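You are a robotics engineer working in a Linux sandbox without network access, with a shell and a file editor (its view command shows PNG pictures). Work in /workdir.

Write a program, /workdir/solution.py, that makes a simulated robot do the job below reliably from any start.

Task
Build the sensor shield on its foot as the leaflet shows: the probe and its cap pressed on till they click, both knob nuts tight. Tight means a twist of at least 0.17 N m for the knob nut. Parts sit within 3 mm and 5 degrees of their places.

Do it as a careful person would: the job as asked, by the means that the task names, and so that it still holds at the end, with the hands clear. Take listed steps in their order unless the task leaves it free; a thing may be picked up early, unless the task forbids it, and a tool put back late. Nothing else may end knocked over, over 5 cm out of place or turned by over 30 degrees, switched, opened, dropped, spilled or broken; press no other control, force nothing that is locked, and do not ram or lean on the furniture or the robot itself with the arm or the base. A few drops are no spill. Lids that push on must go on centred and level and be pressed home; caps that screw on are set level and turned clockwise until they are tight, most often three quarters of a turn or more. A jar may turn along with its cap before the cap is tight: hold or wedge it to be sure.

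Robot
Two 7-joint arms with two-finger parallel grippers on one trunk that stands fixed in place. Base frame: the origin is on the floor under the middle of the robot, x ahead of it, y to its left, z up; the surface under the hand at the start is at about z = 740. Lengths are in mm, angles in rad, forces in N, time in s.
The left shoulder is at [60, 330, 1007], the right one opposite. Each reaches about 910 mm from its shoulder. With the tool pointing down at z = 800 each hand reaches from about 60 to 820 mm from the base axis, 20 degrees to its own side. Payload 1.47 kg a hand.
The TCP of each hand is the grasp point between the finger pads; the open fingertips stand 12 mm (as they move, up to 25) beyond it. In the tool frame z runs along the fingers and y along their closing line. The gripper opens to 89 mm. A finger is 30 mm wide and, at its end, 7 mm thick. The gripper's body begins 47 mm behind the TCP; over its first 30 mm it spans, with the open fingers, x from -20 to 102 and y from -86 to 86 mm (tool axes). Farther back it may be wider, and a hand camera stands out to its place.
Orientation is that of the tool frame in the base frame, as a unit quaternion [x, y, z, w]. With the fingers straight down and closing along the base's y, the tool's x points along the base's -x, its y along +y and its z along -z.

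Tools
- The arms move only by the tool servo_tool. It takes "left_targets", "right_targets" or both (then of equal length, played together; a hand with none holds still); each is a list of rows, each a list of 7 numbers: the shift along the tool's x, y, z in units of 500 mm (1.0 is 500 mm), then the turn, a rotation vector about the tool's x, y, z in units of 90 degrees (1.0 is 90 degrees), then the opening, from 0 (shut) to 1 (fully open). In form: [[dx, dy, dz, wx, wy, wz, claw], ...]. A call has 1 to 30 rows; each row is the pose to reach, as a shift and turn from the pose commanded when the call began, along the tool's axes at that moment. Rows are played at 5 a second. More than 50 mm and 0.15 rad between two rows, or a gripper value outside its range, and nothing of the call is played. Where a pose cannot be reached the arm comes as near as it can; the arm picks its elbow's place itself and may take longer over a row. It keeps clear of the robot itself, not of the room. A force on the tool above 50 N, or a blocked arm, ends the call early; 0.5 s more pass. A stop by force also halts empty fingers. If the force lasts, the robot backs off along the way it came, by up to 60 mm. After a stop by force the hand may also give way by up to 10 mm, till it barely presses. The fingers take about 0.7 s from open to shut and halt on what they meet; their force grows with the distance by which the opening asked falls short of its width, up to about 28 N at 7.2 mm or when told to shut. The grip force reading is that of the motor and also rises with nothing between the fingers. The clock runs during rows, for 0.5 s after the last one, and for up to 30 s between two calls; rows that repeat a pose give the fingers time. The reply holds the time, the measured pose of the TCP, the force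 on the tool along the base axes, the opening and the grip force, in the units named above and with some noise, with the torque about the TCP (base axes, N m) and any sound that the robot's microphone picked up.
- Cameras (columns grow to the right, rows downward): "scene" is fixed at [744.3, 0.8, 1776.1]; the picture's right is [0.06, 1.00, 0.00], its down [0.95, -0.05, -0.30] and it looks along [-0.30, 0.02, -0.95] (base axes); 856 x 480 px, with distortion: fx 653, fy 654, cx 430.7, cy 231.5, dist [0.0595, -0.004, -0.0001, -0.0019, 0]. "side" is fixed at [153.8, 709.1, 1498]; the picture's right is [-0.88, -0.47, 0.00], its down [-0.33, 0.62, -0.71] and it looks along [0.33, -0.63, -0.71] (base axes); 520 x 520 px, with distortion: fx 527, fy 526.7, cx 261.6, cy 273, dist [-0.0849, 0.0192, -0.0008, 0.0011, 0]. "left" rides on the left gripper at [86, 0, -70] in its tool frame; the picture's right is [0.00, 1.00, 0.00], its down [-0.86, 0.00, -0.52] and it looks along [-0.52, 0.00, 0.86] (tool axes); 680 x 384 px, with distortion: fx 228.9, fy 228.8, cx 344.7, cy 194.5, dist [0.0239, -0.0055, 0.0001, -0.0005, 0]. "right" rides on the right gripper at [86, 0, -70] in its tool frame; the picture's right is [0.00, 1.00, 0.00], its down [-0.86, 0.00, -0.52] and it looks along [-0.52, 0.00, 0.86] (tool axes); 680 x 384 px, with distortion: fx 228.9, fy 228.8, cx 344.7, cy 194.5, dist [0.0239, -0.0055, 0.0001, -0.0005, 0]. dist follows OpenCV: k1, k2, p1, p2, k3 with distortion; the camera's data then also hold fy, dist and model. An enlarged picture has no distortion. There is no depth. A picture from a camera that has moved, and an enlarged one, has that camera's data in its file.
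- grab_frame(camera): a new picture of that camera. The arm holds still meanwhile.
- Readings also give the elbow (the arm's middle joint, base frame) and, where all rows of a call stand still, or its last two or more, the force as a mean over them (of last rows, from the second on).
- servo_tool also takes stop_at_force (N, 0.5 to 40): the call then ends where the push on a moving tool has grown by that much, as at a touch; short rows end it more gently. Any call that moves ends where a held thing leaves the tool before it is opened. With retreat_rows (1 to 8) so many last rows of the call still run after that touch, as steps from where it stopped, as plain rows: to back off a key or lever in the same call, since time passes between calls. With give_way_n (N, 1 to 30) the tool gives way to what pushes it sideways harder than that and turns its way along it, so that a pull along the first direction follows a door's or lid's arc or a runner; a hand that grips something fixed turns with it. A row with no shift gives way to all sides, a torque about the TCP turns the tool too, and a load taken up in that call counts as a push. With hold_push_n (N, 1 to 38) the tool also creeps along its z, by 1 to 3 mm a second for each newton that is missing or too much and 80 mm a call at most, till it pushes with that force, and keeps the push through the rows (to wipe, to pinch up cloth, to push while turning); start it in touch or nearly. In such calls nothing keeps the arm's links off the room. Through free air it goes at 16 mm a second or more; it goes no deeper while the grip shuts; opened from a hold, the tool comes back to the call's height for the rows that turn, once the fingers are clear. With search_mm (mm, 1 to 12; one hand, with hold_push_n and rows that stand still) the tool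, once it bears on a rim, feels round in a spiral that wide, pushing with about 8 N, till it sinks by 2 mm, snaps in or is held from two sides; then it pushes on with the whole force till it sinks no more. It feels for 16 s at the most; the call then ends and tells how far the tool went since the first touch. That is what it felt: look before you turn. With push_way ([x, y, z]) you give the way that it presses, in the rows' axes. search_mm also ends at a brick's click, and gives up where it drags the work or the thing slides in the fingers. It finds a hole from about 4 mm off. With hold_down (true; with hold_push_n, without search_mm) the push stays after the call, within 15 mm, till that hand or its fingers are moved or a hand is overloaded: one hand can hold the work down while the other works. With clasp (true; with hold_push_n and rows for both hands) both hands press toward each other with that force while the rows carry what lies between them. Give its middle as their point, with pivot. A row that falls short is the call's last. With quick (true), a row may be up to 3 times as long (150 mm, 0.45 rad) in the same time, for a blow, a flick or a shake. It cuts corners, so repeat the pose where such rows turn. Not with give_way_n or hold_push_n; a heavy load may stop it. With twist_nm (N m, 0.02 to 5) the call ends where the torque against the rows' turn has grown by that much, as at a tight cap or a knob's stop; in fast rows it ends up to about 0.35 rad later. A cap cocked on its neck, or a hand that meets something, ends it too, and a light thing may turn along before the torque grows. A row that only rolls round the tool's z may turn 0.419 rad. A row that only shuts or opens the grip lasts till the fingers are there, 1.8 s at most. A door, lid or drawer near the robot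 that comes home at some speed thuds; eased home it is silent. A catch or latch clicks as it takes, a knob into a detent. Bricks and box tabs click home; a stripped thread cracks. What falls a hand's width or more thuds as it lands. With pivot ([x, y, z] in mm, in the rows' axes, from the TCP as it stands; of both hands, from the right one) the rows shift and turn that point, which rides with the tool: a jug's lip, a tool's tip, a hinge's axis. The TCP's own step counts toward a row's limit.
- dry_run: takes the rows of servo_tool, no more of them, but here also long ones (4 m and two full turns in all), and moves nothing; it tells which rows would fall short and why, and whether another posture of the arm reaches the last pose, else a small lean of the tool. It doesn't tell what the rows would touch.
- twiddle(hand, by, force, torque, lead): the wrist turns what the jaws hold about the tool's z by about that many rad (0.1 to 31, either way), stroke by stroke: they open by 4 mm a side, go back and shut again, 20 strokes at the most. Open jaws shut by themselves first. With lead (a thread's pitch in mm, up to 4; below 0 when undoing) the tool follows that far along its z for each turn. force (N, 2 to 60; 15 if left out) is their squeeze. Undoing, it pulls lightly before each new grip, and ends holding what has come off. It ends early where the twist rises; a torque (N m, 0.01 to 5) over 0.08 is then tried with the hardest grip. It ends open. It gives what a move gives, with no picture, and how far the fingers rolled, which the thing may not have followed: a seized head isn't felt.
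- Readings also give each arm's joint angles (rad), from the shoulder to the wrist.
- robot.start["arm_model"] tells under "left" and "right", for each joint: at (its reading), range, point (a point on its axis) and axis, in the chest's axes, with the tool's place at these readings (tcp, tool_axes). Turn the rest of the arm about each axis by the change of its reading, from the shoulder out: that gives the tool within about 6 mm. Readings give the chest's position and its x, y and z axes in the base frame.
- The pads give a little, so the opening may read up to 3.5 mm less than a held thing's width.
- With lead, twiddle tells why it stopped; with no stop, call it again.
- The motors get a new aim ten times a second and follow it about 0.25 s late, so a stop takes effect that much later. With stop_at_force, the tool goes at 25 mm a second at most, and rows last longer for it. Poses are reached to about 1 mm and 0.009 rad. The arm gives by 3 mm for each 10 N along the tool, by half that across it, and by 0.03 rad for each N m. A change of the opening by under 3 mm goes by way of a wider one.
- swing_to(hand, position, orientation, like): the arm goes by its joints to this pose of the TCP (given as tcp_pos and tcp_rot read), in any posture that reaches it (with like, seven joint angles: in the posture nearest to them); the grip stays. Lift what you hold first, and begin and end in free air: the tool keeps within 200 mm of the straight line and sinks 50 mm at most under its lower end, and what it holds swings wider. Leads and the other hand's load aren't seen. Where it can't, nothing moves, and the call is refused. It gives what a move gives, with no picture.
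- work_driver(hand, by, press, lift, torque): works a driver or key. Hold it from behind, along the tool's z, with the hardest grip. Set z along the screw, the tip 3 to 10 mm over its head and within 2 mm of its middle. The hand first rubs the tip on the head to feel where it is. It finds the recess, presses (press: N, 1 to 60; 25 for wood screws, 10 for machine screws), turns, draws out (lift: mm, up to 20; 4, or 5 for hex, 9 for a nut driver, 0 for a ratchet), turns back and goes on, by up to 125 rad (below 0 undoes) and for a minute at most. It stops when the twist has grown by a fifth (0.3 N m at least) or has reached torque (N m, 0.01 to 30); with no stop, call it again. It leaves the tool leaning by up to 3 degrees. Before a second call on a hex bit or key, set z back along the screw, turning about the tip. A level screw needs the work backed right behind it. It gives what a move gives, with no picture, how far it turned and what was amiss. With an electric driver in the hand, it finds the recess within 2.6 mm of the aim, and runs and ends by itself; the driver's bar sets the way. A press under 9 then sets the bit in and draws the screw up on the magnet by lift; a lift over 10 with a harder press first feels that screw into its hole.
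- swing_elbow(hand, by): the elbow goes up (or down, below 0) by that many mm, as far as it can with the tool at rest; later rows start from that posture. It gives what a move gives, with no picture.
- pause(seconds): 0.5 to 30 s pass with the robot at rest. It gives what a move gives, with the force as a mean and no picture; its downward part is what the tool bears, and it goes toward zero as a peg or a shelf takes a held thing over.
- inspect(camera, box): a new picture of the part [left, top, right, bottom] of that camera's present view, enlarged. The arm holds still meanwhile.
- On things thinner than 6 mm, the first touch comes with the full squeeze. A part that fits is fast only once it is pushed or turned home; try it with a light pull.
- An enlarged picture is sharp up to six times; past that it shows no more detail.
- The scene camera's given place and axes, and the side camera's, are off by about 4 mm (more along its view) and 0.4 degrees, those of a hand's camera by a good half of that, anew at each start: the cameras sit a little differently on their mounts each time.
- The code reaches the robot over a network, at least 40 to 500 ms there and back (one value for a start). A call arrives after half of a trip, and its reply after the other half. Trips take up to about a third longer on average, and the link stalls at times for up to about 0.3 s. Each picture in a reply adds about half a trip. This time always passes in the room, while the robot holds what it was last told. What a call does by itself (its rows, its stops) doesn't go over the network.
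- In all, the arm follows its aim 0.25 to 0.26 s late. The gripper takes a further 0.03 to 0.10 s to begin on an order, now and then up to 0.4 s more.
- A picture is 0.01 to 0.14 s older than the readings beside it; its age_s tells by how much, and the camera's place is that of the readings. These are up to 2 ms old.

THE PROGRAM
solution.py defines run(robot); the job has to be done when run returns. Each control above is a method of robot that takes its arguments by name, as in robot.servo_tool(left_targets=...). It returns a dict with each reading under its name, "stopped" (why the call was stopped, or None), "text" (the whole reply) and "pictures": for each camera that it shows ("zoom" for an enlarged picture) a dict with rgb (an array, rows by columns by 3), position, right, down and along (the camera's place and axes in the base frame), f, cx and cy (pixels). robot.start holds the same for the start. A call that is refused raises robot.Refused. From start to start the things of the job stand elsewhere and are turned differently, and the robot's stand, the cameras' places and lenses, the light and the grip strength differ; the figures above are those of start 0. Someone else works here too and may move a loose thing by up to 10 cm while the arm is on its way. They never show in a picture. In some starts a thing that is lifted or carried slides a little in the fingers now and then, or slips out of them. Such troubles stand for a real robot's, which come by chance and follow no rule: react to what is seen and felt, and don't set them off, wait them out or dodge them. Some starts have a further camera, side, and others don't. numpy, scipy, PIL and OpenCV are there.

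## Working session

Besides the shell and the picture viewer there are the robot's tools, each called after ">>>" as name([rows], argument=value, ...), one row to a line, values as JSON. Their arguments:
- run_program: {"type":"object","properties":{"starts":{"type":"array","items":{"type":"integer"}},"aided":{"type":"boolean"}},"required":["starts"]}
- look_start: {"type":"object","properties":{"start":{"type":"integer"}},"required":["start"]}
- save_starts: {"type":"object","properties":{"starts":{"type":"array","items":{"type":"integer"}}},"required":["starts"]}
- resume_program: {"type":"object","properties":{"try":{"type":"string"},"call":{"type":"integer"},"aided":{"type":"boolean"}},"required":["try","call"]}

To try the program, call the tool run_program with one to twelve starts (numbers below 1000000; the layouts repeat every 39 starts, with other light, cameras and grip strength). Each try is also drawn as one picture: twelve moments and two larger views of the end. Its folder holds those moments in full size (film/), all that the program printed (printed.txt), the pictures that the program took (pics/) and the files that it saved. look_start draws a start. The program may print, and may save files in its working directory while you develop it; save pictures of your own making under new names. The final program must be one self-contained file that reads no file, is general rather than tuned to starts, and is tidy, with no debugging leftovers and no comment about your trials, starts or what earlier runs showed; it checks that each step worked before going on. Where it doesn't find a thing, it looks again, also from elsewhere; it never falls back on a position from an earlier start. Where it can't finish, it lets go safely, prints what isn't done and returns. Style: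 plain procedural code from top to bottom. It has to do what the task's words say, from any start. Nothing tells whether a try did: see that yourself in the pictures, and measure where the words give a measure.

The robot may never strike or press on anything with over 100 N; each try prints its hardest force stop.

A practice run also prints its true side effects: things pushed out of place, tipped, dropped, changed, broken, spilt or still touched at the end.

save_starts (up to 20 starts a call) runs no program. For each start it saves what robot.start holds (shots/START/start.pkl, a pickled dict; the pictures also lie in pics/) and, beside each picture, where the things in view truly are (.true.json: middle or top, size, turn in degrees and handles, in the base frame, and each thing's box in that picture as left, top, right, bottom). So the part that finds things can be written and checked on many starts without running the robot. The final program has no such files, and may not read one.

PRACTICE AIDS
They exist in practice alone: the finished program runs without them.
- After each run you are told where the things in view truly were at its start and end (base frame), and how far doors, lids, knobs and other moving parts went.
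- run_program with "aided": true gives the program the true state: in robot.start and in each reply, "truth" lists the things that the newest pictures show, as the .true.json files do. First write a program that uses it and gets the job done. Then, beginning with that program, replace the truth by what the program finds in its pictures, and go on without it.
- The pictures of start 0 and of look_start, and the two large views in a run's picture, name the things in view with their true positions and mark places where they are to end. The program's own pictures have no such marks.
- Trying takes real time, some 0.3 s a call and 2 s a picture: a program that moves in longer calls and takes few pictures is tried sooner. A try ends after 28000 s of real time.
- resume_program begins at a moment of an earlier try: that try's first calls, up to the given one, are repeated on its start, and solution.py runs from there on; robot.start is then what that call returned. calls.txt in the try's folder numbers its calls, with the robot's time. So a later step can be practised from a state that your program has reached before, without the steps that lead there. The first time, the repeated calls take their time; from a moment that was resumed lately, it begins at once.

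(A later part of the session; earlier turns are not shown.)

```bash
cd /workdir; cat dev/p1_base.py
```

```text
import functools
import itertools

import cv2
import numpy as np
from scipy import ndimage
from scipy.optimize import least_squares
from scipy.spatial.transform import Rotation

HANDS = ("left", "right")
UP = np.array([0.0, 0.0, 1.0])
TOOL_DOWN = np.diag([-1.0, 1.0, -1.0])
CAMERA_PLACE = np.array([86.0, 0.0, -70.0])
CAMERA_AXES = np.array([[0.0, -0.8558, -0.5173], [1.0, 0.0, 0.0], [0.0, -0.5173, 0.8558]])
FULL_OPENING = 89.0
TABLE_Z = 740.0
MAT_Z = 751.0

world = {}


class Trouble(Exception):
    """A step did not go as it should."""


# ---------------------------------------------------------------- geometry

def unit(v):
    return v / np.linalg.norm(v, axis=-1, keepdims=True)


def heading(degrees):
    return np.array([np.cos(np.radians(degrees)), np.sin(np.radians(degrees)), 0.0])


def bearing(v):
    return float(np.degrees(np.arctan2(v[1], v[0])))


def turn(rotation_vector):
    return Rotation.from_rotvec(rotation_vector).as_matrix()


def turn_between(a, b):
    """Rotation vector, in the base frame, that takes the axes a to the axes b."""
    return Rotation.from_matrix(b @ a.T).as_rotvec()


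def attitude(yaw, tilt=0.0):
    """Tool axes: fingers down, camera facing along yaw; a positive tilt raises the camera's side."""
    return Rotation.from_euler("ZY", [yaw, tilt], degrees=True).as_matrix() @ TOOL_DOWN


# ---------------------------------------------------------------- kinematics

def forward(hand, joints):
    """Tool place, tool axes and Jacobian at the given joint angles."""
    model = world["arm_model"][hand]
    axes, shift = np.eye(3), np.array(world["chest position"])
    points, spins = [], []
    steps = turn(np.array(model["axis"]) * (joints - model["at"])[:, None])
    for point, axis, step in zip(np.array(model["point"]), model["axis"], steps):
        points.append(axes @ point + shift)
        spins.append(axes @ axis)
        shift = shift + axes @ (point - step @ point)
        axes = axes @ step
    place = axes @ model["tcp"] + shift
    jacobian = np.vstack([np.cross(spins, place - np.array(points)).T, 300 * np.array(spins).T])
    return place, axes @ np.array(model["tool_axes"]).T, jacobian


def shoulder(hand):
    return np.array(world["arm_model"][hand]["point"][0]) + world["chest position"]


def joint_angles(hand):
    return np.array(world[hand + "_joint angles"])


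def reach_from(hand, joints, place, axes, margin=0.04, relax=0):
    """Joint angles for a tool pose, found from nearby ones; None if it is out of reach or a joint nears its limit."""
    low, high = np.array(world["arm_model"][hand]["range"]).T
    for step in range(50):
        now, now_axes, jacobian = forward(hand, joints)
        miss = np.r_[place - now, 300 * turn_between(now_axes, axes)]
        if np.linalg.norm(miss) < 0.3 and step >= relax:
            return joints if min((joints - low).min(), (high - joints).min(), joints[3] - 0.36) > margin else None
        inverse = jacobian.T @ np.linalg.inv(jacobian @ jacobian.T + 100 * np.eye(6))
        pull = -0.3 * joints * [0, 0, 1, 0, 0.3, 0, 0] * (step < relax)
        change = inverse @ (miss - jacobian @ pull) + pull
        joints = joints + change / max(1.0, np.abs(change).max() / 0.3)
    return None


def posture(hand, place, axes):
    """Joint angles for a tool pose with the elbow and the wrist up, well clear of the joints' limits, or None."""
    side = 1.0 if hand == "right" else -1.0
    flange = place - 247 * axes[:, 2] - shoulder(hand)
    if np.linalg.norm(flange) > 722:
        return None
    azimuth = bearing(flange)
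    roll = (bearing(np.cross(axes[:, 1], UP)) - azimuth) % 360
    lean = np.arctan2(axes[:, 2] @ heading(azimuth), -axes[2, 2])
    for twist in (0.0,) if axes[2, 2] < -0.9 else (0.0, 1.3, -1.3):
        guess = np.array([side * np.radians(azimuth), 0.2, 0.0, 1.8, twist, max(1.3 - lean, 0.8), side * np.radians(180 - roll)])
        joints = reach_from(hand, guess, place, axes, 0.14, 10)
        if joints is not None and joints[5] > 0.25 and abs(joints[2]) < 1.0:
            return joints
    return None


def within_reach(hand, place, axes):
    """Whether the arm can go straight to a nearby pose from its present posture."""
    return reach_from(hand, joint_angles(hand), place, axes) is not None


# ---------------------------------------------------------------- motion

def call(control, **arguments):
    """Run one control of the robot; keep its readings, and count the catches that are heard to take or to let go."""
    try:
        reply = getattr(world["robot"], control)(**arguments)
    except world["robot"].Refused as refusal:
        raise Trouble(f"{control} was refused: {refusal}") from refusal
    world.update((name, value) for name, value in reply.items() if name.startswith(HANDS + ("chest",)))
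    heard = str(reply.get("heard"))
    world["clicks"] += heard.count("snap") - heard.count("pop")
    return reply


def reading(hand):
    return np.array(world[hand + "_tcp_pos"]), Rotation.from_quat(world[hand + "_tcp_rot"]).as_matrix()


def tool(hand):
    """The tool's pose: the reading, corrected by what the last picture told of the hand's camera."""
    place, axes = reading(hand)
    return place + world[hand]["offset"], axes


def opening(hand):
    return world[hand + "_width"]


def fingertip(width):
    """How far the fingertips stand beyond the TCP."""
    return float(np.interp(width, [0, 14, 31, 50, 67, 89], [24.4, 25.1, 25.1, 23.0, 19.8, 12.5]))


def slide(hand, place=None, axes=None, width=None, step=45.0, rest=0, **options):
    """Move the tool in a straight line, with the fingers at a width in mm."""
    arm = world[hand]
    if width is not None:
        arm["claw"] = float(np.clip(width / FULL_OPENING, 0, 1))
    start, start_axes = arm["aim"]
    goal = start if place is None else place - arm["offset"]
    goal_axes = start_axes if axes is None else axes
    shift, twist = start_axes.T @ (goal - start), start_axes.T @ turn_between(start_axes, goal_axes)
    count = int(np.clip(np.ceil(max(np.linalg.norm(shift) / step, np.linalg.norm(twist) / 0.14)), 1, 30 - rest))
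    shares = np.minimum(np.arange(1, count + rest + 1) / count, 1.0)
    rows = [np.r_[shift * share / 500, twist * share / (np.pi / 2), arm["claw"]].tolist() for share in shares]
    reply = call("servo_tool", **{hand + "_targets": rows}, **options)
    arm["aim"] = reading(hand) if reply["stopped"] or "hold_push_n" in options else (goal, goal_axes)
    return reply


def nudge(hand, shift, spin=np.zeros(3), **options):
    """Move the tool by a shift and a turn from where it was last sent."""
    place, axes = world[hand]["aim"]
    return slide(hand, place + world[hand]["offset"] + shift, turn(spin) @ axes, **options)


def settle(hand, place, axes, within):
    """Take up what the arm falls short of a pose."""
    for _ in range(8):
        now, now_axes = tool(hand)
        spin = turn_between(now_axes, axes)
        miss = place - now + np.cross(spin, 25 * axes[:, 2])
        if np.linalg.norm(miss * [1, 1, 0.4]) < within and np.linalg.norm(spin) < 0.012:
            return
        if nudge(hand, 0.6 * (place - now), 0.5 * spin, stop_at_force=6)["stopped"]:
            return
    if np.linalg.norm(tool(hand)[0] - place) > 3:
        raise Trouble(f"the {hand} hand falls short of {place.round()}")


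def swing(hand, place, axes, joints):
    """Go by the joints, through free air, to a pose in a given posture; tells whether nothing stopped the arm."""
    arm = world[hand]
    goal = place - arm["offset"]
    reply = call("swing_to", hand=hand, position=goal.tolist(),
                 orientation=Rotation.from_matrix(axes).as_quat().tolist(), like=joints.tolist())
    arm["aim"] = reading(hand) if reply["stopped"] else (goal, axes)
    return not reply["stopped"]


def begin(robot):
    world.clear()
    world.update(robot.start, robot=robot, failed=[], unseen=[], clicks=0, surveys=0)
    for hand in HANDS:
        world[hand] = {"aim": reading(hand), "offset": np.zeros(3), "claw": 1.0, "mount": np.zeros(6),
                       "bias": np.zeros(3), "held": None, "goal": None, "parked": False}


# ---------------------------------------------------------------- cameras

def project(view, points):
    """Pixels of base-frame points in a view."""
    local = (points - view["position"]) @ view["axes"]
    plane = local[..., :2] / np.maximum(local[..., 2:], 1.0)
    if "dist" in view:
        square = np.minimum((plane ** 2).sum(-1, keepdims=True), 3.5)
        plane = plane * (1 + view["dist"][0] * square + view["dist"][1] * square ** 2)
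    return plane * view["f"] + [view["cx"], view["cy"]]


def sight(view, pixels):
    """Directions of the rays through pixels of an enlarged view."""
    plane = (np.asarray(pixels) - [view["cx"], view["cy"]]) / view["f"]
    return unit(np.concatenate([plane, np.ones_like(plane[..., :1])], -1) @ view["axes"].T)


def at_height(view, pixels, z):
    rays = sight(view, pixels)
    return view["position"] + rays * (z - view["position"][2]) / rays[..., 2:]


def mounted(hand, picture, mount=None, bias=None):
    """A picture as a view, with the camera's pose corrected for its mount and for the arm's bias."""
    mount, bias = (world[hand]["mount"], world[hand]["bias"]) if mount is None else (mount, bias)
    axes = np.column_stack([picture["right"], picture["down"], picture["along"]])
    tool_axes = axes @ CAMERA_AXES.T
    return dict(picture, position=picture["position"] + axes @ mount[:3] - bias, axes=axes @ turn(mount[3:] / 1000),
                tool=(picture["position"] - tool_axes @ CAMERA_PLACE - bias, tool_axes), picture=picture, hand=hand)


def enlarge(hand, box):
    """An enlarged view from a hand's camera; the camera's place also tells the tool's pose."""
    picture = call("inspect", camera=hand, box=[float(edge) for edge in box])["pictures"]["zoom"]
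    view = mounted(hand, dict(picture, opening=opening(hand)))
    world[hand]["offset"] = view["tool"][0] - reading(hand)[0]
    return view


def view_from(hand, place, axes):
    """What a hand's camera would cover with the tool in a pose."""
    return dict(world["pictures"][hand], position=place + axes @ CAMERA_PLACE, axes=axes @ CAMERA_AXES,
                tool=(place, axes), picture={"opening": opening(hand)})


def look_at(hand, points, margin):
    """An enlarged view that holds the given points with a margin in mm round them."""
    view = view_from(hand, *tool(hand))
    points = np.atleast_2d(points)
    pixels = project(view, (points[:, None] + margin * np.vstack([np.eye(3), -np.eye(3)])).reshape(-1, 3))
    size = np.array(view["rgb"].shape[1::-1], float)
    half = size * np.clip((np.ptp(pixels, axis=0) / size).max(), 1 / 6, 1.0) / 2
    centre = np.clip((pixels.min(0) + pixels.max(0)) / 2, half, size - half)
    return enlarge(hand, np.r_[centre - half, centre + half])
```

```bash
cd /workdir; cat dev/p2_see.py
```

```text
# ---------------------------------------------------------------- shapes

ROD_SPAN = 37.0
ROD_TOP = 118.0
HOLES = [(ROD_SPAN, 3.45), (-ROD_SPAN, 3.45)]

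# Each part is round: (height, radius) corners of its profile, then further rims as (height, offset, radius).
SHAPES = {
    "spacer": ([(0, 7), (16, 7)], [(0, 0, 3.5), (16, 0, 3.5)]),
    "nut": ([(0, 7.7), (3.8, 7.7), (3.8, 11.35), (18, 11.35)], [(0, 0, 3.8), (18, 0, 3.1)]),
    "probe": ([(0, 8), (25.4, 8), (25.4, 6), (30.8, 6), (31.5, 2), (47, 2)], []),
    "cap": ([(0, 9.45), (25, 9.45), (28, 9.3)], [(0, 0, 6)]),
    "ring": ([(0, 58.3), (14.4, 47.2), (14.4, 25.1), (24, 25.1)], [(24, 0, 22.4)] + [(14.4, *hole) for hole in HOLES]),
    "roof": ([(0, 58.3), (14.4, 47.2), (14.4, 8), (25.5, 8)], [(14.4, *hole) for hole in HOLES]),
    "foot": ([(0, 60), (16, 60), (16, 11), (23, 11)], [(23, 0, 8.5)]),
    "socket": ([(-7, 11), (0, 11)], [(0, 0, 8.5)]),
    "rod": ([(-20, 3), (-2, 3), (0, 2)], []),
    "hole": ([(0, 3.45)], []),
}
LARGE = ("ring", "roof", "foot")


def length(kind):
    return max(height for height, _ in SHAPES[kind][0])


def radius(kind):
    return max(across for _, across in SHAPES[kind][0])


def standing(kind, base, yaw=0.0):
    """A part by its base's middle and its axes: along its holes, across them, and from its base to its top."""
    return {"kind": kind, "base": np.array(base, float), "axes": turn(np.radians(yaw) * UP)}


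def lying(kind, middle, yaw):
    axis = heading(yaw)
    return {"kind": kind, "base": middle - axis * length(kind) / 2,
            "axes": np.column_stack([-UP, np.cross(UP, axis), axis])}


def middle(part):
    return part["base"] + part["axes"][:, 2] * length(part["kind"]) / 2


def bulk(part):
    """The middle of a part's body, which for the probe leaves out its thin tip."""
    return part["base"] + part["axes"][:, 2] * min(13.0, length(part["kind"]) / 2)


def upright(part):
    return part["axes"][2, 2] > 0.7


def on_end(part):
    return abs(part["axes"][2, 2]) > 0.7


def bottom(part):
    return middle(part)[2] - (length(part["kind"]) / 2 if on_end(part) else radius(part["kind"]))


def moved(part, move):
    """The part shifted, and turned about its middle."""
    spin = turn(move[3:])
    return dict(part, base=middle(part) + move[:3] + spin @ (part["base"] - middle(part)), axes=spin @ part["axes"])


def outline(part, eye):
    """Points on the edges of a part that show from a place, and the edges' directions there."""
    corners, rims = SHAPES[part["kind"]]
    eye = (eye - part["base"]) @ part["axes"]
    points, along = [], []
    for height, offset, across in [(height, 0, across) for height, across in corners if height > -20] + rims:
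        angles = np.linspace(0, 2 * np.pi, int(np.clip(4 * across, 16, 56)), endpoint=False)
        points.append(np.column_stack([offset + across * np.cos(angles), across * np.sin(angles), height + 0 * angles]))
        along.append(np.column_stack([-np.sin(angles), np.cos(angles), 0 * angles]))
    for (low, across), (high, across_high) in zip(corners, corners[1:]):
        if across == across_high and np.hypot(*eye[:2]) > 1.2 * across:
            heights = np.arange(low + 0.5, high, 1.5)
            for side in (1, -1):
                angle = np.arctan2(eye[1], eye[0]) + side * np.arccos(across / np.hypot(*eye[:2]))
                points.append([[across * np.cos(angle), across * np.sin(angle), height] for height in heights])
                along.append(np.tile(UP, (len(heights), 1)))
    points, along = np.vstack(points), np.vstack(along)
    way = points + unit(eye - points) * np.array([0.7, 1.5, 3, 6, 10, 16, 25])[:, None, None]
    heights, radii = np.transpose(corners)
    solid = np.interp(way[..., 2], heights + np.linspace(-0.12, 0.12, len(corners)), radii, left=0, right=0)
    shown = (np.hypot(way[..., 0], way[..., 1]) > solid - 0.1).all(0)
    return part["base"] + points[shown] @ part["axes"].T, along[shown] @ part["axes"].T


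# ---------------------------------------------------------------- matching shapes to pictures

def sample(image, pixels):
    """Values of an image at pixels given in rows and columns of any number; zero outside it."""
    flat = np.clip(pixels.reshape(-1, 2), -9, 9999).astype(np.float32)
    padded = np.vstack([flat, np.zeros((-len(flat) % 1024, 2), np.float32)]).reshape(-1, 1024, 2)
    values = cv2.remap(image, padded, None, cv2.INTER_LINEAR)
    return values.reshape((-1,) + image.shape[2:])[:len(flat)].reshape(pixels.shape[:-1] + image.shape[2:])


def in_sight(view, points):
    pixels = project(view, points)
    return ((pixels > 1) & (pixels < np.array(view["rgb"].shape[1::-1]) - 2)).all(-1)


def past_fingers(view, points):
    """Which points the fingers do not hide or touch."""
    place, axes = view["tool"]
    eye, rays = (view["position"] - place) @ axes, (points - view["position"]) @ axes + 1e-9
    gap, tip = view["picture"]["opening"] / 2 - 0.4, fingertip(view["picture"]["opening"])
    clear = np.ones(len(points), bool)
    for side in (1, -1):
        for box in (((-16, gap, tip - 45), (16, gap + 14, tip + 0.5)), ((-14, gap, -90), (14, gap + 50, tip - 42))):
            crossings = (np.array(box) * [1, side, 1] - eye)[:, None] / rays
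            clear &= crossings.min(0).max(1) > np.minimum(crossings.max(0).min(1), 1.0)
    return clear


def past_mat(view, points):
    """Which points the mat's raised edge does not hide."""
    rays = view["position"] - points
    return (points[:, 2] > MAT_Z - 1) | ~world["mat"][cells(points + rays * (MAT_Z - points[:, 2:]) / rays[:, 2:])]


def pixel_size(view, point):
    return float((point - view["position"]) @ view["axes"][:, 2] / view["f"])


def edge_field(view, level):
    """The direction of the picture's edges (as a doubled angle), whatever their contrast, blurred by level."""
    fields = view["picture"].setdefault("edges", {})
    if 0 not in fields:
        tone = cv2.GaussianBlur(np.log(view["rgb"].astype(np.float32) + 12), (0, 0), 1.0)
        tone = tone @ np.array([[0.33, 1.5, 0], [0.34, -1.5, -1.5], [0.33, 0, 1.5]], np.float32)
        across, down = cv2.Sobel(tone, -1, 1, 0) / 8, cv2.Sobel(tone, -1, 0, 1) / 8
        peak = cv2.dilate((across ** 2 + down ** 2).sum(-1), np.ones((5, 5), np.uint8)) + 0.015 ** 2
        fields[0] = np.dstack([(across ** 2 - down ** 2).sum(-1), 2 * (across * down).sum(-1)]) / peak[..., None]
    if level not in fields:
        fields[level] = cv2.GaussianBlur(fields[0], (0, 0), 2 ** (level / 2) * 0.6)
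    return fields[level]


def evidence(view, part, moves, level=0):
    """For points of a part's outline: how well the picture's edges run along it after each of some small
    moves (from -1 to 1), the share of the outline that each point stands for, and its pixel."""
    points, along = outline(part, view["position"])
    shown = in_sight(view, points) & past_fingers(view, points) & past_mat(view, points)
    if shown.mean() < 0.4:
        return np.zeros((len(moves), 1)), np.ones(1), np.zeros((1, 2))
    points, along = points[shown], along[shown]
    pixels = project(view, points)
    steps = project(view, points + 0.1 * along) - pixels + 1e-9
    (x, y), shares = unit(steps).T, np.linalg.norm(steps, axis=1)
    places = (points - middle(part)) @ turn(moves[:, 3:]).transpose(0, 2, 1) + middle(part) + moves[:, None, :3]
    field = sample(edge_field(view, level), project(view, places))
    return field[..., 0] * (y * y - x * x) - field[..., 1] * 2 * x * y, shares / shares.sum(), pixels


def fit(view, part, freedoms, rounds=9, pull=0.0):
    """Move a part, by up to each of the given moves either way, to where its edges agree best with a view."""
    freedoms = np.array(freedoms, float)
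    count = {1: 15, 2: 5, 3: 4}.get(len(freedoms), 2)
    grid = np.stack(np.meshgrid(*[np.arange(-count, count + 1) / count] * len(freedoms)), -1).reshape(-1, len(freedoms))
    sweep = np.linalg.norm(freedoms[:, :3], axis=1) + np.linalg.norm(freedoms[:, 3:], axis=1) * radius(part["kind"])
    spacing = sweep.max() / count / max(pixel_size(view, middle(part)), 0.02)
    total = np.zeros(len(freedoms))
    for _ in range(rounds):
        level = int(np.clip(np.round(2 * np.log2(spacing)), 0, 8))
        values, shares, _ = evidence(view, part, grid @ freedoms, level)
        scores = values @ shares
        best = np.argmax(scores - (pull * abs(scores.max()) + 1e-6) * ((total + grid) ** 2).sum(1))
        part, total = moved(part, grid[best] @ freedoms), total + grid[best]
        if spacing < 0.4:
            break
        grid, spacing = grid * 0.4, spacing * 0.4
    return dict(part, score=float(scores[best]))


def scan(view, part, reach, pull=0.0):
    """A part moved level to where its edges agree best with a view, searched finely enough for a rod's tip."""
    steps = np.mgrid[-reach:reach + 0.1:0.25, -reach:reach + 0.1:0.25].reshape(2, -1).T
    moves = np.column_stack([steps, np.zeros((len(steps), 4))])
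    values, shares, _ = evidence(view, part, moves, 1)
    best = np.argmax(values @ shares - pull * np.minimum(np.linalg.norm(steps, axis=1), 2))
    return fit(view, moved(part, moves[best]), level_moves(0.3))


def level_moves(reach, twist=0.0):
    """The freedoms of a part that rests on a level surface."""
    return [[reach, 0, 0, 0, 0, 0], [0, reach, 0, 0, 0, 0]] + [[0, 0, 0, 0, 0, np.radians(twist)]] * (twist > 0)


# ---------------------------------------------------------------- colours

def green(rgb):
    rgb = rgb + 4.0
    return (rgb[..., 1] > 1.1 * rgb[..., 0]) & (rgb[..., 1] > 1.04 * rgb[..., 2])


def materials(view):
    """Masks of the materials in a view, told apart by their colour against the mat's in the same camera."""
    if "materials" not in view["picture"]:
        tone = np.log((cv2.GaussianBlur(view["rgb"].astype(np.float32), (0, 0), 1.2) + 4) / world[view["hand"]]["mat colour"])
        red, blue = tone[..., 0] - tone[..., 1] - 0.30, tone[..., 2] - tone[..., 1] - 0.18
        warm, pink, light = 0.66 * red - 0.75 * blue, 0.75 * red + 0.66 * blue, tone.mean(-1)
        mat = (pink < -0.22) & (warm < 0.12)
        grey = ~mat & (warm < 0.15)
        brown = warm > 0.48
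        beige = ~(mat | grey | brown) & (pink < -0.05)
        masks = {"mat": mat, "wood": ~(mat | grey | brown | beige), "beige": beige, "brown": brown,
                 "grey": grey | (light < -0.9) & ~mat, "dark": light < -0.45, "white": grey & (light > 0.2),
                 "glare": view["rgb"].max(-1) > 248}
        view["picture"]["materials"] = {name: mask.astype(np.float32) for name, mask in masks.items()}
    return view["picture"]["materials"]


def silhouette(view, part, grown=0.0):
    """A mask of the pixels that a part covers."""
    mask = np.zeros(view["rgb"].shape[:2], np.uint8)
    corners = SHAPES[part["kind"]][0]
    circle = np.array([heading(angle) for angle in range(0, 360, 12)])
    for ends in zip(corners, corners[1:]):
        points = np.vstack([circle * (across + grown) + UP * (height + side * grown)
                            for (height, across), side in zip(ends, (-1, 1))])
        pixels = np.clip(project(view, part["base"] + points @ part["axes"].T), -3000, 3000)
        cv2.fillConvexPoly(mask, cv2.convexHull(pixels.round().astype(np.int32)), 1)
    return mask > 0


# ---------------------------------------------------------------- finding parts

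MAP_CORNER = np.array([0.0, -800.0])
MAP_SIZE = (1100, 1600)
COLOURS = {"spacer": "grey", "nut": "grey", "probe": "beige", "cap": "brown", "ring": "white", "roof": "white", "foot": "grey"}


def cells(points):
    """Indices into the maps of the table, which have a cell for each mm."""
    index = np.clip(np.rint(points[..., :2] - MAP_CORNER), 0, np.array(MAP_SIZE) - 1).astype(int)
    return index[..., 0], index[..., 1]


def plane(z, step=1):
    x, y = np.mgrid[0:MAP_SIZE[0]:step, 0:MAP_SIZE[1]:step].astype(np.float32)
    return np.dstack([x + MAP_CORNER[0], y + MAP_CORNER[1], np.full_like(x, z)])


def surface(point):
    return MAT_Z if world["mat"][cells(point)] else TABLE_Z


def blobs(view, material, inner, outer, least):
    """Places where a material fills a band of radii but not a wider band, seen from above."""
    points = plane(MAT_Z + 5, 2)
    pixels = project(view, points)
    shown = in_sight(view, points).astype(np.float32)
    mask = cv2.morphologyEx(sample(materials(view)[material], pixels), cv2.MORPH_CLOSE, np.ones((5, 5), np.uint8)) * shown
    distance = 2 * np.hypot(*np.mgrid[-(outer[1] // 2):outer[1] // 2 + 1, -(outer[1] // 2):outer[1] // 2 + 1])
    shares = []
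    for low, high in (inner, outer):
        band = ((distance >= low) & (distance <= high)).astype(np.float32)
        seen = cv2.filter2D(shown, -1, band / band.sum())
        shares.append(cv2.filter2D(mask, -1, band / band.sum()) / np.maximum(seen, 0.6))
    response = cv2.GaussianBlur(shares[0] - shares[1], (0, 0), 1.2)
    peaks = (response > least) & (response >= cv2.dilate(response, np.ones((inner[1] + 1,) * 2, np.uint8)))
    return pixels[peaks]


def resting(view, pixel, height):
    """The point on a pixel's ray that is a given height over the mat or the table."""
    point = at_height(view, pixel, MAT_Z + height)
    return at_height(view, pixel, surface(point) + height)


def fluting(view, nut):
    """How well the picture's edges on a nut's side run along its axis, as its flutes do: from -1 to 1."""
    normals = np.array([heading(angle) for angle in range(0, 360, 5)]) @ nut["axes"].T
    facing = normals[normals @ unit(view["position"] - middle(nut)) > 0.35]
    if len(facing) == 0:
        return 0.0
    points = np.vstack([nut["base"] + radius("nut") * facing + height * nut["axes"][:, 2] for height in (7, 10, 13, 16)])
    x, y = unit(project(view, points + 0.1 * nut["axes"][:, 2]) - project(view, points)).T
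    field = sample(edge_field(view, 2), project(view, points))
    return float(np.mean(field[:, 0] * (y * y - x * x) - field[:, 1] * 2 * x * y))


def rated(view, part):
    """The part with a rating of how its edges show all round, and of its colour against that round it."""
    masks, inside = materials(view), silhouette(view, part, -0.7)
    around = silhouette(view, part, 3.5) & ~silhouette(view, part, 1.2)
    values, shares, pixels = evidence(view, part, np.zeros((1, 6)), 1)
    if not inside.any() or not around.any() or len(shares) < 10:
        return dict(part, rating=0.0)
    sector = np.digitize(np.arctan2(*(pixels - shares @ pixels).T), np.linspace(-np.pi, np.pi, 7)[1:-1])
    sectors = np.sort(np.bincount(sector, values[0] * shares, 6) / (np.bincount(sector, shares, 6) + 1e-3))
    colour = masks[COLOURS[part["kind"]]]
    rating = (values[0] @ shares + sectors[:2].mean()) / 2 * (1 - 0.6 * colour[around].mean())
    rating *= min(1.0, np.maximum(colour, 0.6 * masks["glare"])[inside].mean() + 0.25)
    if part["kind"] == "nut":
        rating *= min(1.0, masks["dark"][inside].mean() + 0.4) * np.clip(1 + 2 * fluting(view, part), 0.5, 1.1)
    if part["kind"] == "probe":
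        rating *= max(0.6, 1 - 2 * masks["mat"][inside].mean())
    if part["kind"] in LARGE:
        core = silhouette(view, dict(part, kind="socket", base=part["base"] + 15 * UP))
        hollow = (masks["mat"] + masks["wood"])[core].sum() > 0.3 * core.sum()
        rating *= 1.0 if hollow == (part["kind"] == "ring") else 0.5
    if abs(bottom(part) - surface(bulk(part))) > 3:
        rating *= 0.6
    whole = in_sight(view, outline(part, view["position"])[0]).mean()
    return dict(part, rating=float(rating * whole ** 0.5), grain=pixel_size(view, middle(part)) / whole ** 4)


def small_part(view, pixel, kind):
    """The best reading of a blob as a small part of one kind: upright, upside down or lying, on the mat or the table."""
    readings = []
    for level in {surface(at_height(view, pixel, MAT_Z + 5) + 10 * heading(angle)) for angle in range(0, 360, 90)}:
        base = at_height(view, pixel, level + length(kind) * 0.45) - UP * length(kind) * 0.45
        readings += [fit(view, moved(standing(kind, base), np.r_[0, 0, 0, roll, 0, 0]), level_moves(7))
                     for roll in ((0, np.pi) if kind in ("nut", "cap") else (0,))]
        centre = at_height(view, pixel, level + radius(kind))
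        trials = [fit(view, lying(kind, centre + heading(yaw) * 9 * (kind == "probe"), yaw), level_moves(5), 1)
                  for yaw in range(0, 180 if kind == "spacer" else 360, 20)]
        trials.sort(key=lambda trial: -trial["score"] - (fluting(view, trial) if kind == "nut" else 0))
        for trial in trials[:2 if kind == "spacer" else 4]:
            readings.append(fit(view, trial, level_moves(2, 14)))
    return max((rated(view, reading) for reading in readings), key=lambda reading: reading["rating"])


def hole_line(view, part):
    """A ring or the roof turned about its axis to where its holes show."""
    angles = np.radians(np.arange(0, 360))
    circle = np.column_stack([np.cos(angles), np.sin(angles), 0 * angles]) * ROD_SPAN + 13 * UP
    pixels = project(view, part["base"] + circle @ part["axes"].T)
    light = sample(view["rgb"].astype(np.float32), pixels).mean(-1)
    dip = np.maximum(ndimage.grey_closing(light, 25, mode="wrap") - light, 0)
    best = np.argmax(ndimage.gaussian_filter1d(dip[:180] + dip[180:], 3, mode="wrap"))
    return moved(part, np.r_[0, 0, 0, part["axes"][:, 2] * angles[best]])


def turned_to_holes(view, part):
    """A held ring or the roof turned about its axis, by a little, to where the rims of its holes show."""
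    angles = np.radians(np.arange(-24, 24.1, 0.2))
    shifts = ROD_SPAN * np.column_stack([np.cos(angles) - 1, np.sin(angles), 0 * angles]) @ part["axes"].T
    scores = -0.03 * np.minimum(abs(angles) / 0.03, 1.0)
    for side in (1, -1):
        hole = dict(part, kind="hole", base=part["base"] + part["axes"] @ [side * ROD_SPAN, 0, 14.4])
        values, shares, _ = evidence(view, hole, np.hstack([side * shifts, 0 * shifts]), 3)
        scores = scores + values @ shares
    return moved(part, np.r_[0, 0, 0, part["axes"][:, 2] * angles[np.argmax(scores)]])


def refitted(view, part):
    """A part that rests on the table, moved by a little to where a view shows it, and rated."""
    return rated(view, fit(view, part, level_moves(2, 0 if on_end(part) and part["kind"] not in LARGE else 4)))


def large_part(view, pixel, kind):
    """The best reading of a blob as a ring, the roof or the foot."""
    part = fit(view, standing(kind, resting(view, pixel, 8) - UP * 8), level_moves(10))
    if kind != "foot":
        part = fit(view, hole_line(view, part), level_moves(1.5, 3))
    return rated(view, part)


def find_parts(view):
    """All the parts that show in a view."""
    if "parts" not in view:
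        found = [large_part(view, pixel, kind) for pixel in blobs(view, "grey", (30, 52), (64, 72), 0.45) for kind in LARGE]
        for material in ("grey", "beige", "brown"):
            for pixel in blobs(view, material, (0, 6), (17, 21), 0.42):
                found += [small_part(view, pixel, kind) for kind in COLOURS if COLOURS[kind] == material and kind not in LARGE]
        view["parts"] = distinct(sorted((part for part in found if part["rating"] > 0.1), key=lambda part: -part["rating"]))
    return view["parts"]


def overlap(part, other):
    apart = np.linalg.norm((bulk(part) - bulk(other))[:2])
    return apart < 0.8 * (radius(part["kind"]) + radius(other["kind"]))


def distinct(parts):
    """Of parts that take up the same place, the first."""
    kept = []
    for part in parts:
        if not any(overlap(part, other) for other in kept):
            kept.append(part)
    return kept


def map_mat(views):
    """Find the mat: its colour in each camera, and its outline."""
    points, mat = plane(MAT_Z), np.zeros(MAP_SIZE, bool)
    for view in views:
        mat |= green(sample(view["rgb"], project(view, points)))
    labels = ndimage.label(ndimage.binary_opening(mat, np.ones((9, 9))))[0]
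    if labels.max() == 0:
        raise Trouble("the mat is not in sight")
    mat = labels == np.bincount(labels[labels > 0]).argmax()
    for hand in {view["hand"] for view in views}:
        colours = [sample(view["rgb"], project(view, points[mat][::50])) for view in views if view["hand"] == hand]
        colours = np.vstack(colours)
        world[hand]["mat colour"] = np.median(colours[green(colours)], axis=0).astype(np.float32) + 4
    centre, size, angle = cv2.minAreaRect(np.argwhere(mat.T).astype(np.float32))
    corners = cv2.boxPoints((centre, (size[0] + 6, size[1] + 6), angle))
    world["mat"] = cv2.fillConvexPoly(np.zeros(MAP_SIZE, np.uint8), corners.round().astype(np.int32), 1) > 0
    world["mat limits"] = corners.min(0)[::-1] + MAP_CORNER, corners.max(0)[::-1] + MAP_CORNER
```

```bash
cd /workdir; cat dev/p3_map.py
```

```text
# ---------------------------------------------------------------- the table as a height map

def disc(size):
    return cv2.getStructuringElement(cv2.MORPH_ELLIPSE, (size, size))


def seen_as(views, mask_of, z):
    """The cells that show in some view as a given mask, taken at one height."""
    points = plane(z)
    return np.any([sample(mask_of(view).astype(np.float32), project(view, points)) > 0.5 for view in views], axis=0)


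def part_pixels(view):
    masks = [silhouette(view, part, 2.0) for part in find_parts(view) if part["rating"] > 0.21]
    return np.any(masks + [np.zeros(view["rgb"].shape[:2], bool)], axis=0)


def open_ground(view):
    return materials(view)["wood"] + materials(view)["mat"] + part_pixels(view) > 0


def peg_pixels(view):
    return (materials(view)["mat"] + materials(view)["grey"] + part_pixels(view)) == 0


def map_ground(views):
    """Heights of all that is no part: table, mat, the mat's pegs, and whatever stands round the mat."""
    mat, (low, high) = world["mat"].astype(np.uint8), world["mat limits"]
    ground = np.where(mat, MAT_Z, TABLE_Z).astype(np.float32)
    pegs = seen_as(views, peg_pixels, MAT_Z + 5) & ~seen_as(views, lambda view: materials(view)["mat"], MAT_Z + 5)
    ground[ndimage.binary_opening(pegs & (cv2.erode(mat, disc(17)) > 0), np.ones((2, 2)))] = MAT_Z + 10
    x, y, _ = plane(0).transpose(2, 0, 1)
    beside = (y < low[1]) | (y > high[1])
    taken = np.where(beside, ~seen_as(views, open_ground, TABLE_Z + 80), ~seen_as(views, open_ground, TABLE_Z))
    taken = ndimage.binary_fill_holes(cv2.morphologyEx((taken & (x > low[0])).astype(np.uint8), cv2.MORPH_CLOSE, disc(15)))
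    taken = (cv2.morphologyEx(taken.astype(np.uint8), cv2.MORPH_OPEN, disc(41)) > 0) & (cv2.dilate(mat, disc(29)) == 0)
    ground[taken] = TABLE_Z + np.where(beside, 88, np.minimum(60 + 3.5 * np.cumsum(taken, axis=0), 260))[taken]
    ground[np.hypot(x, y) < 110] = 1100
    world["ground"] = ground


def paint(heights, part):
    """Raise a height map to the top of a part."""
    reach = int(radius(part["kind"]) + length(part["kind"]) / 2) + 2
    x, y = cells(middle(part))
    window = heights[max(x - reach, 0):x + reach, max(y - reach, 0):y + reach]
    steps = np.indices(window.shape).transpose(1, 2, 0) + [max(x - reach, 0), max(y - reach, 0)] + MAP_CORNER - part["base"][:2]
    corners = np.array(SHAPES[part["kind"]][0], float)
    if upright(part):
        across = np.linalg.norm(steps, axis=-1)
        rim = np.maximum.accumulate(corners[::-1, 1]) + 1e-3 * np.arange(len(corners))
        top = np.interp(across, rim, corners[::-1, 0], right=-999)
    elif on_end(part):
        top = np.where(np.linalg.norm(steps, axis=-1) < radius(part["kind"]), 0, -999)
    else:
        along, across = steps @ part["axes"][:2, 2], steps @ np.cross(UP, part["axes"][:, 2])[:2]
        thickness = np.interp(along, *corners.T, left=0, right=0)
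        top = np.where(abs(across) < thickness, np.sqrt(abs(thickness ** 2 - across ** 2)), -999)
    np.maximum(window, part["base"][2] + top, out=window, casting="unsafe")


def rods(foot):
    return [standing("rod", foot["base"] + side * ROD_SPAN * foot["axes"][:, 0] + ROD_TOP * UP) for side in (1, -1)]


def height_map(*without):
    """The heights of everything but some parts, with a narrow and with a wide margin round each thing."""
    heights = world["ground"].copy()
    for part in world["parts"] + world["built"] + world["rods"]:
        if not any(part is other for other in without):
            paint(heights, part)
    return [cv2.dilate(heights, disc(size)) for size in (5, 13)]


# ---------------------------------------------------------------- the hand among the things

RISE = 20.0


def box_points(x, y, z, spacing):
    """Points on the faces of a box."""
    ticks = [np.linspace(low, high, int((high - low) / spacing) + 2) for low, high in (x, y, z)]
    points = np.stack(np.meshgrid(*ticks), -1).reshape(-1, 3)
    return points[((points == points.min(0)) | (points == points.max(0))).any(1)]


@functools.cache
def hand_points(width):
    """Points on the gripper, its camera and the wrist, in the tool's axes."""
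    gap, tip = width / 2, fingertip(width)
    finger = [box_points((-15, 15), (gap, gap + 7), (tip - 40, tip), 3.5),
              box_points((-10, 10), (gap + 7, gap + 14), (tip - 48, tip - 7), 5)]
    finger += [box_points((-13, 13), (gap + out, gap + out + 8), (tip - 40 - 0.55 * out, tip - 35 - 0.55 * out), 6)
               for out in range(14, 48, 8)]
    finger = np.vstack(finger)
    body = [box_points((-23, 23), (-54, 54), (-80, -45), 6), box_points((-38, 38), (-54, 54), (-150, -80), 9),
            box_points((-55, -30), (-19, 19), (-118, -75), 7), box_points((68, 106), (-24, 24), (-95, -55), 7),
            box_points((38, 68), (-8, 8), (-125, -85), 7), box_points((-60, 60), (-60, 60), (-300, -150), 25)]
    return np.vstack([finger, finger * [1, -1, 1]] + body)


def load_points(held):
    """Points on a held part, in the tool's axes."""
    circle = np.array([heading(angle) for angle in range(0, 360, 10)])
    points = np.vstack([circle * across + height * UP for height, across in SHAPES[held["kind"]][0]])
    return held["base"] + points @ held["axes"].T


def riding_points(hand):
    """Points on a hand and on what it holds."""
    held = world[hand]["held"]
    return np.vstack([hand_points(round(opening(hand)))] + ([load_points(held)] if held else []))


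def headroom(heights, points, place, axes):
    """How far points that ride with the tool could go down from a pose before they touch something."""
    points = place + points @ axes.T
    return float((points[:, 2] - heights[cells(points)]).min())


def raised(place, height):
    return np.array([place[0], place[1], max(place[2], height)])


def ascent(hand, joints):
    """The arm's postures as the tool rises in steps from where some joint angles have it, as far as it reaches."""
    (place, axes, _), postures = forward(hand, joints), []
    while joints is not None and place[2] + RISE * len(postures) < 1180:
        postures.append(joints)
        joints = reach_from(hand, joints, place + RISE * len(postures) * UP, axes)
    return postures


def route(hand, goal, may_rise):
    """A clear way to a posture: how far the tool first rises, the postures that it swings through, and how far it then sinks."""
    heights, points = height_map()[1], riding_points(hand)
    wide = np.maximum(cv2.dilate(heights, np.ones((25, 25), np.uint8)), MAT_Z + 20)
    ends = [ascent(hand, joint_angles(hand))[:None if may_rise else 1], ascent(hand, goal)]
    lows = np.array([forward(hand, end[0])[0][2] for end in ends])
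    shares = np.linspace(0, 1, 25)
    best, least = None, np.inf
    for arch, height in itertools.product((0.0, 0.25, 0.5), np.arange(lows.min(), 1180, RISE)):
        first, last = np.clip(np.round((height - lows) / RISE), 0, [len(end) - 1 for end in ends]).astype(int)
        way = np.linspace(ends[0][first], ends[1][last], len(shares))
        way[:, 1] -= arch * np.sin(np.pi * shares)
        poses = [forward(hand, joints)[:2] for joints in way]
        lack = sum(max(0.0, 22 - headroom(wide, points, *pose)) for pose in poses)
        if lack < least - 8 - 40 * arch and all(headroom(heights, points, *pose) > 2 for pose in poses[1:]):
            best, least = (first * RISE, way, last * RISE), lack
        if least <= 8:
            break
    if best is None:
        raise Trouble(f"the {hand} hand finds no clear way")
    return best


def cross_over(hand, way, place, axes):
    """Swing through some postures to a pose, in stages that keep close to them; tells whether nothing stopped the arm."""
    last = len(way) - 1
    stride = int(last / np.ceil(abs(np.diff(way, axis=0)).sum(0)[:6].max() / 0.9 + 1e-3))
    stride = min(stride, 6) if abs(way[last // 2] - (way[0] + way[last]) / 2).max() > 0.1 else stride
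    here = 0
    while here < last:
        there = last if here + 1.5 * stride > last else here + stride
        try:
            if not swing(hand, *((place, axes) if there == last else forward(hand, way[there])[:2]), way[there]):
                return False
            here = there
        except Trouble:
            if stride < 3:
                raise
            stride //= 2
    return True


def travel(hand, place, axes):
    """Bring the tool to a pose over everything on the table: up as far as needed, across, and down."""
    goal = posture(hand, place, axes)
    if goal is None:
        raise Trouble(f"the {hand} hand does not reach {place.round()}")
    world[hand]["parked"] = False
    for may_rise in (True, True, False):
        rise, way, fall = route(hand, goal, may_rise)
        if not rise:
            break
        if nudge(hand, rise * UP)["stopped"]:
            raise Trouble(f"the {hand} hand was stopped on its way up")
    if (not cross_over(hand, way, place + fall * UP, axes) or fall and slide(hand, place, axes)["stopped"]
            or np.linalg.norm(tool(hand)[0] - place) > 8):
        raise Trouble(f"the {hand} hand did not get to {place.round()}")


def park(hand):
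    """Take a hand out to its own side, clear of the other."""
    if not world[hand]["parked"]:
        side = 1 if hand == "left" else -1
        travel(hand, shoulder(hand) + 350 * heading(side * 45) + 20 * UP, attitude(side * 135))
        world[hand]["parked"] = True


def make_way_for(hand):
    park(HANDS[1 - HANDS.index(hand)])


# ---------------------------------------------------------------- looking round

def overview(hand, point):
    """A wide view of the table round a point, from well above it."""
    make_way_for(hand)
    away = (point - shoulder(hand)) * [1, 1, 0]
    place = raised(point - unit(away) * (np.linalg.norm(away) - np.clip(np.linalg.norm(away), 290, 640)), 1000)
    yaw = max(0, bearing(away) + 20) if hand == "left" else min(0, bearing(away) - 20)
    if opening(hand) < 80 and not world[hand]["held"]:
        slide(hand, width=FULL_OPENING)
    travel(hand, place, attitude(yaw))
    return enlarge(hand, [133, 0, 547, 234])


def survey(look=lambda hand, point: [overview(hand, point)]):
    """Views that cover the mat and the table round it, from other places each time."""
    low, high = world["mat limits"]
    shift = 50 * min(world["surveys"], 1) * heading(137 * world["surveys"])
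    world["surveys"] += 1
    points = [np.array([high[0] + x, (low[1] + high[1]) / 2 + y, MAT_Z]) + shift
              for x, y in ((-250, -330), (-60, -330), (-60, 0), (-250, 0), (-250, 330), (-60, 330))]
    return [view for point in points for view in look("right" if point[1] < 0 else "left", point)]


def overview_and_details(hand, point):
    """A wide view, and enlarged ones of the small things in it that are hard to make out."""
    view = overview(hand, point)
    doubtful = [part for part in loose_parts(view, 0.1) if part["kind"] not in LARGE and part["rating"] < 0.35]
    return [view] + [look_at(hand, middle(part), 45) for part in doubtful[:5]]


def loose_parts(view, least=0.17):
    """The parts in a view that lie on the mat or the table."""
    tower = np.any([silhouette(view, part) for part in world["built"]], axis=0).astype(np.float32)
    return [part for part in find_parts(view) if part["kind"] != "foot" and part["rating"] > least
            and world["ground"][cells(middle(part))] < MAT_Z + 20 and sample(tower, project(view, middle(part)[None]))[0] < 0.5
            and np.linalg.norm((middle(part) - world["built"][0]["base"])[:2]) > radius("foot") + radius(part["kind"]) - 4]


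def take_stock(views):
    """List the loose parts anew from some views."""
    parts = [part for view in views for part in loose_parts(view)]
    world["parts"] = distinct(sorted(parts, key=lambda part: -part["rating"] / part["grain"] ** 0.3))


def find_foot(views):
    """The foot, turned to where its rods show."""
    feet = [(part, view) for view in views for part in find_parts(view) if part["kind"] == "foot" and part["rating"] > 0.25]
    if not feet:
        raise Trouble("the foot is not in sight")
    base = max(feet, key=lambda found: found[0]["rating"])[0]["base"]
    return max((standing("foot", base, yaw) for yaw in range(0, 180, 5)), key=lambda foot: sum(
        fit(view, rod, level_moves(4), 2)["score"] for rod in rods(foot) for _, view in feet))


def foot_views(hand, foot):
    """Views of the socket and the rods from all round."""
    make_way_for(hand)
    centre, views = foot["base"] + 80 * UP, []
    for index, angle in enumerate(range(30, 360, 60)):
        for tilt in ((0, -20, 35), (35, 0, -20), (-20, 0, 35))[index % 3]:
            axes = attitude(bearing(centre - shoulder(hand)) + angle, tilt)
            ray = axes @ unit(np.array([-0.35, 0, 1]))
            place = centre - axes @ CAMERA_PLACE - ray * (110 - axes[2] @ -CAMERA_PLACE) / -ray[2]
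            if posture(hand, place, axes) is not None and headroom(height_map()[1], hand_points(89), place, axes) > 20:
                travel(hand, place, axes)
                views.append(look_at(hand, [rod["base"] for rod in rods(foot)] + [foot["base"] + 20 * UP], 18))
                break
    return views


def calibrate(hand, views, foot):
    """Find how a hand's camera sits on its mount, and the foot's pose as that hand has it."""
    def landmarks(values):
        posed = standing("foot", foot["base"] + values[6:9], bearing(foot["axes"][:, 0]) + values[9])
        return [dict(posed, kind="socket", base=posed["base"] + 23 * UP)] + rods(posed)

    def misses(values):
        marks = landmarks(values)
        errors = []
        for picture, index, pixel in matches:
            view, point = mounted(hand, picture, values[:6], np.zeros(3)), marks[index]["base"]
            errors += list((project(view, point) - pixel) * pixel_size(view, point) / 0.15)
        return np.r_[errors, values / [3, 3, 3, 6, 6, 6, 10, 10, 3, 10]]

    values = np.zeros(10)
    for reach in (11.0, 6.0, 3.0, 1.0):
        matches = []
        for view in (mounted(hand, view["picture"], values[:6], np.zeros(3)) for view in views):
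            for index, mark in enumerate(landmarks(values)):
                mark = scan(view, mark, reach)
                if mark["score"] > 0.15:
                    matches.append((view["picture"], index, project(view, mark["base"])))
        values = least_squares(misses, values, loss="soft_l1" if reach > 5 else "cauchy", f_scale=2.0).x
    if (abs(misses(values)[:-10].reshape(-1, 2)).max(1) < 4).sum() < 8:
        raise Trouble(f"the {hand} camera cannot make out the rods")
    world[hand]["mount"] = values[:6]
    return standing("foot", foot["base"] + values[6:9], bearing(foot["axes"][:, 0]) + values[9])


def get_bearings():
    """Map the table, calibrate both cameras on the foot, and list the parts."""
    world.update(parts=[], built=[], rods=[], ground=np.full(MAP_SIZE, 900, np.float32))
    map_mat([mounted(hand, world["pictures"][hand]) for hand in HANDS])
    views = survey()
    map_mat(views)
    foot = find_foot(views)
    map_ground(views)
    world.update(built=[foot], rods=rods(foot))
    feet = {hand: calibrate(hand, foot_views(hand, foot), foot) for hand in HANDS}
    yaw = np.mean([bearing(posed["axes"][:, 0] @ foot["axes"]) for posed in feet.values()]) + bearing(foot["axes"][:, 0])
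    foot = standing("foot", [*feet["left"]["base"][:2], MAT_Z], yaw)
    for hand in HANDS:
        world[hand]["bias"] = feet[hand]["base"] - foot["base"]
    world.update(built=[foot], rods=rods(foot))
    views = [mounted(view["hand"], view["picture"]) for view in views]
    map_mat(views)
    map_ground(views)
    take_stock(views)
```

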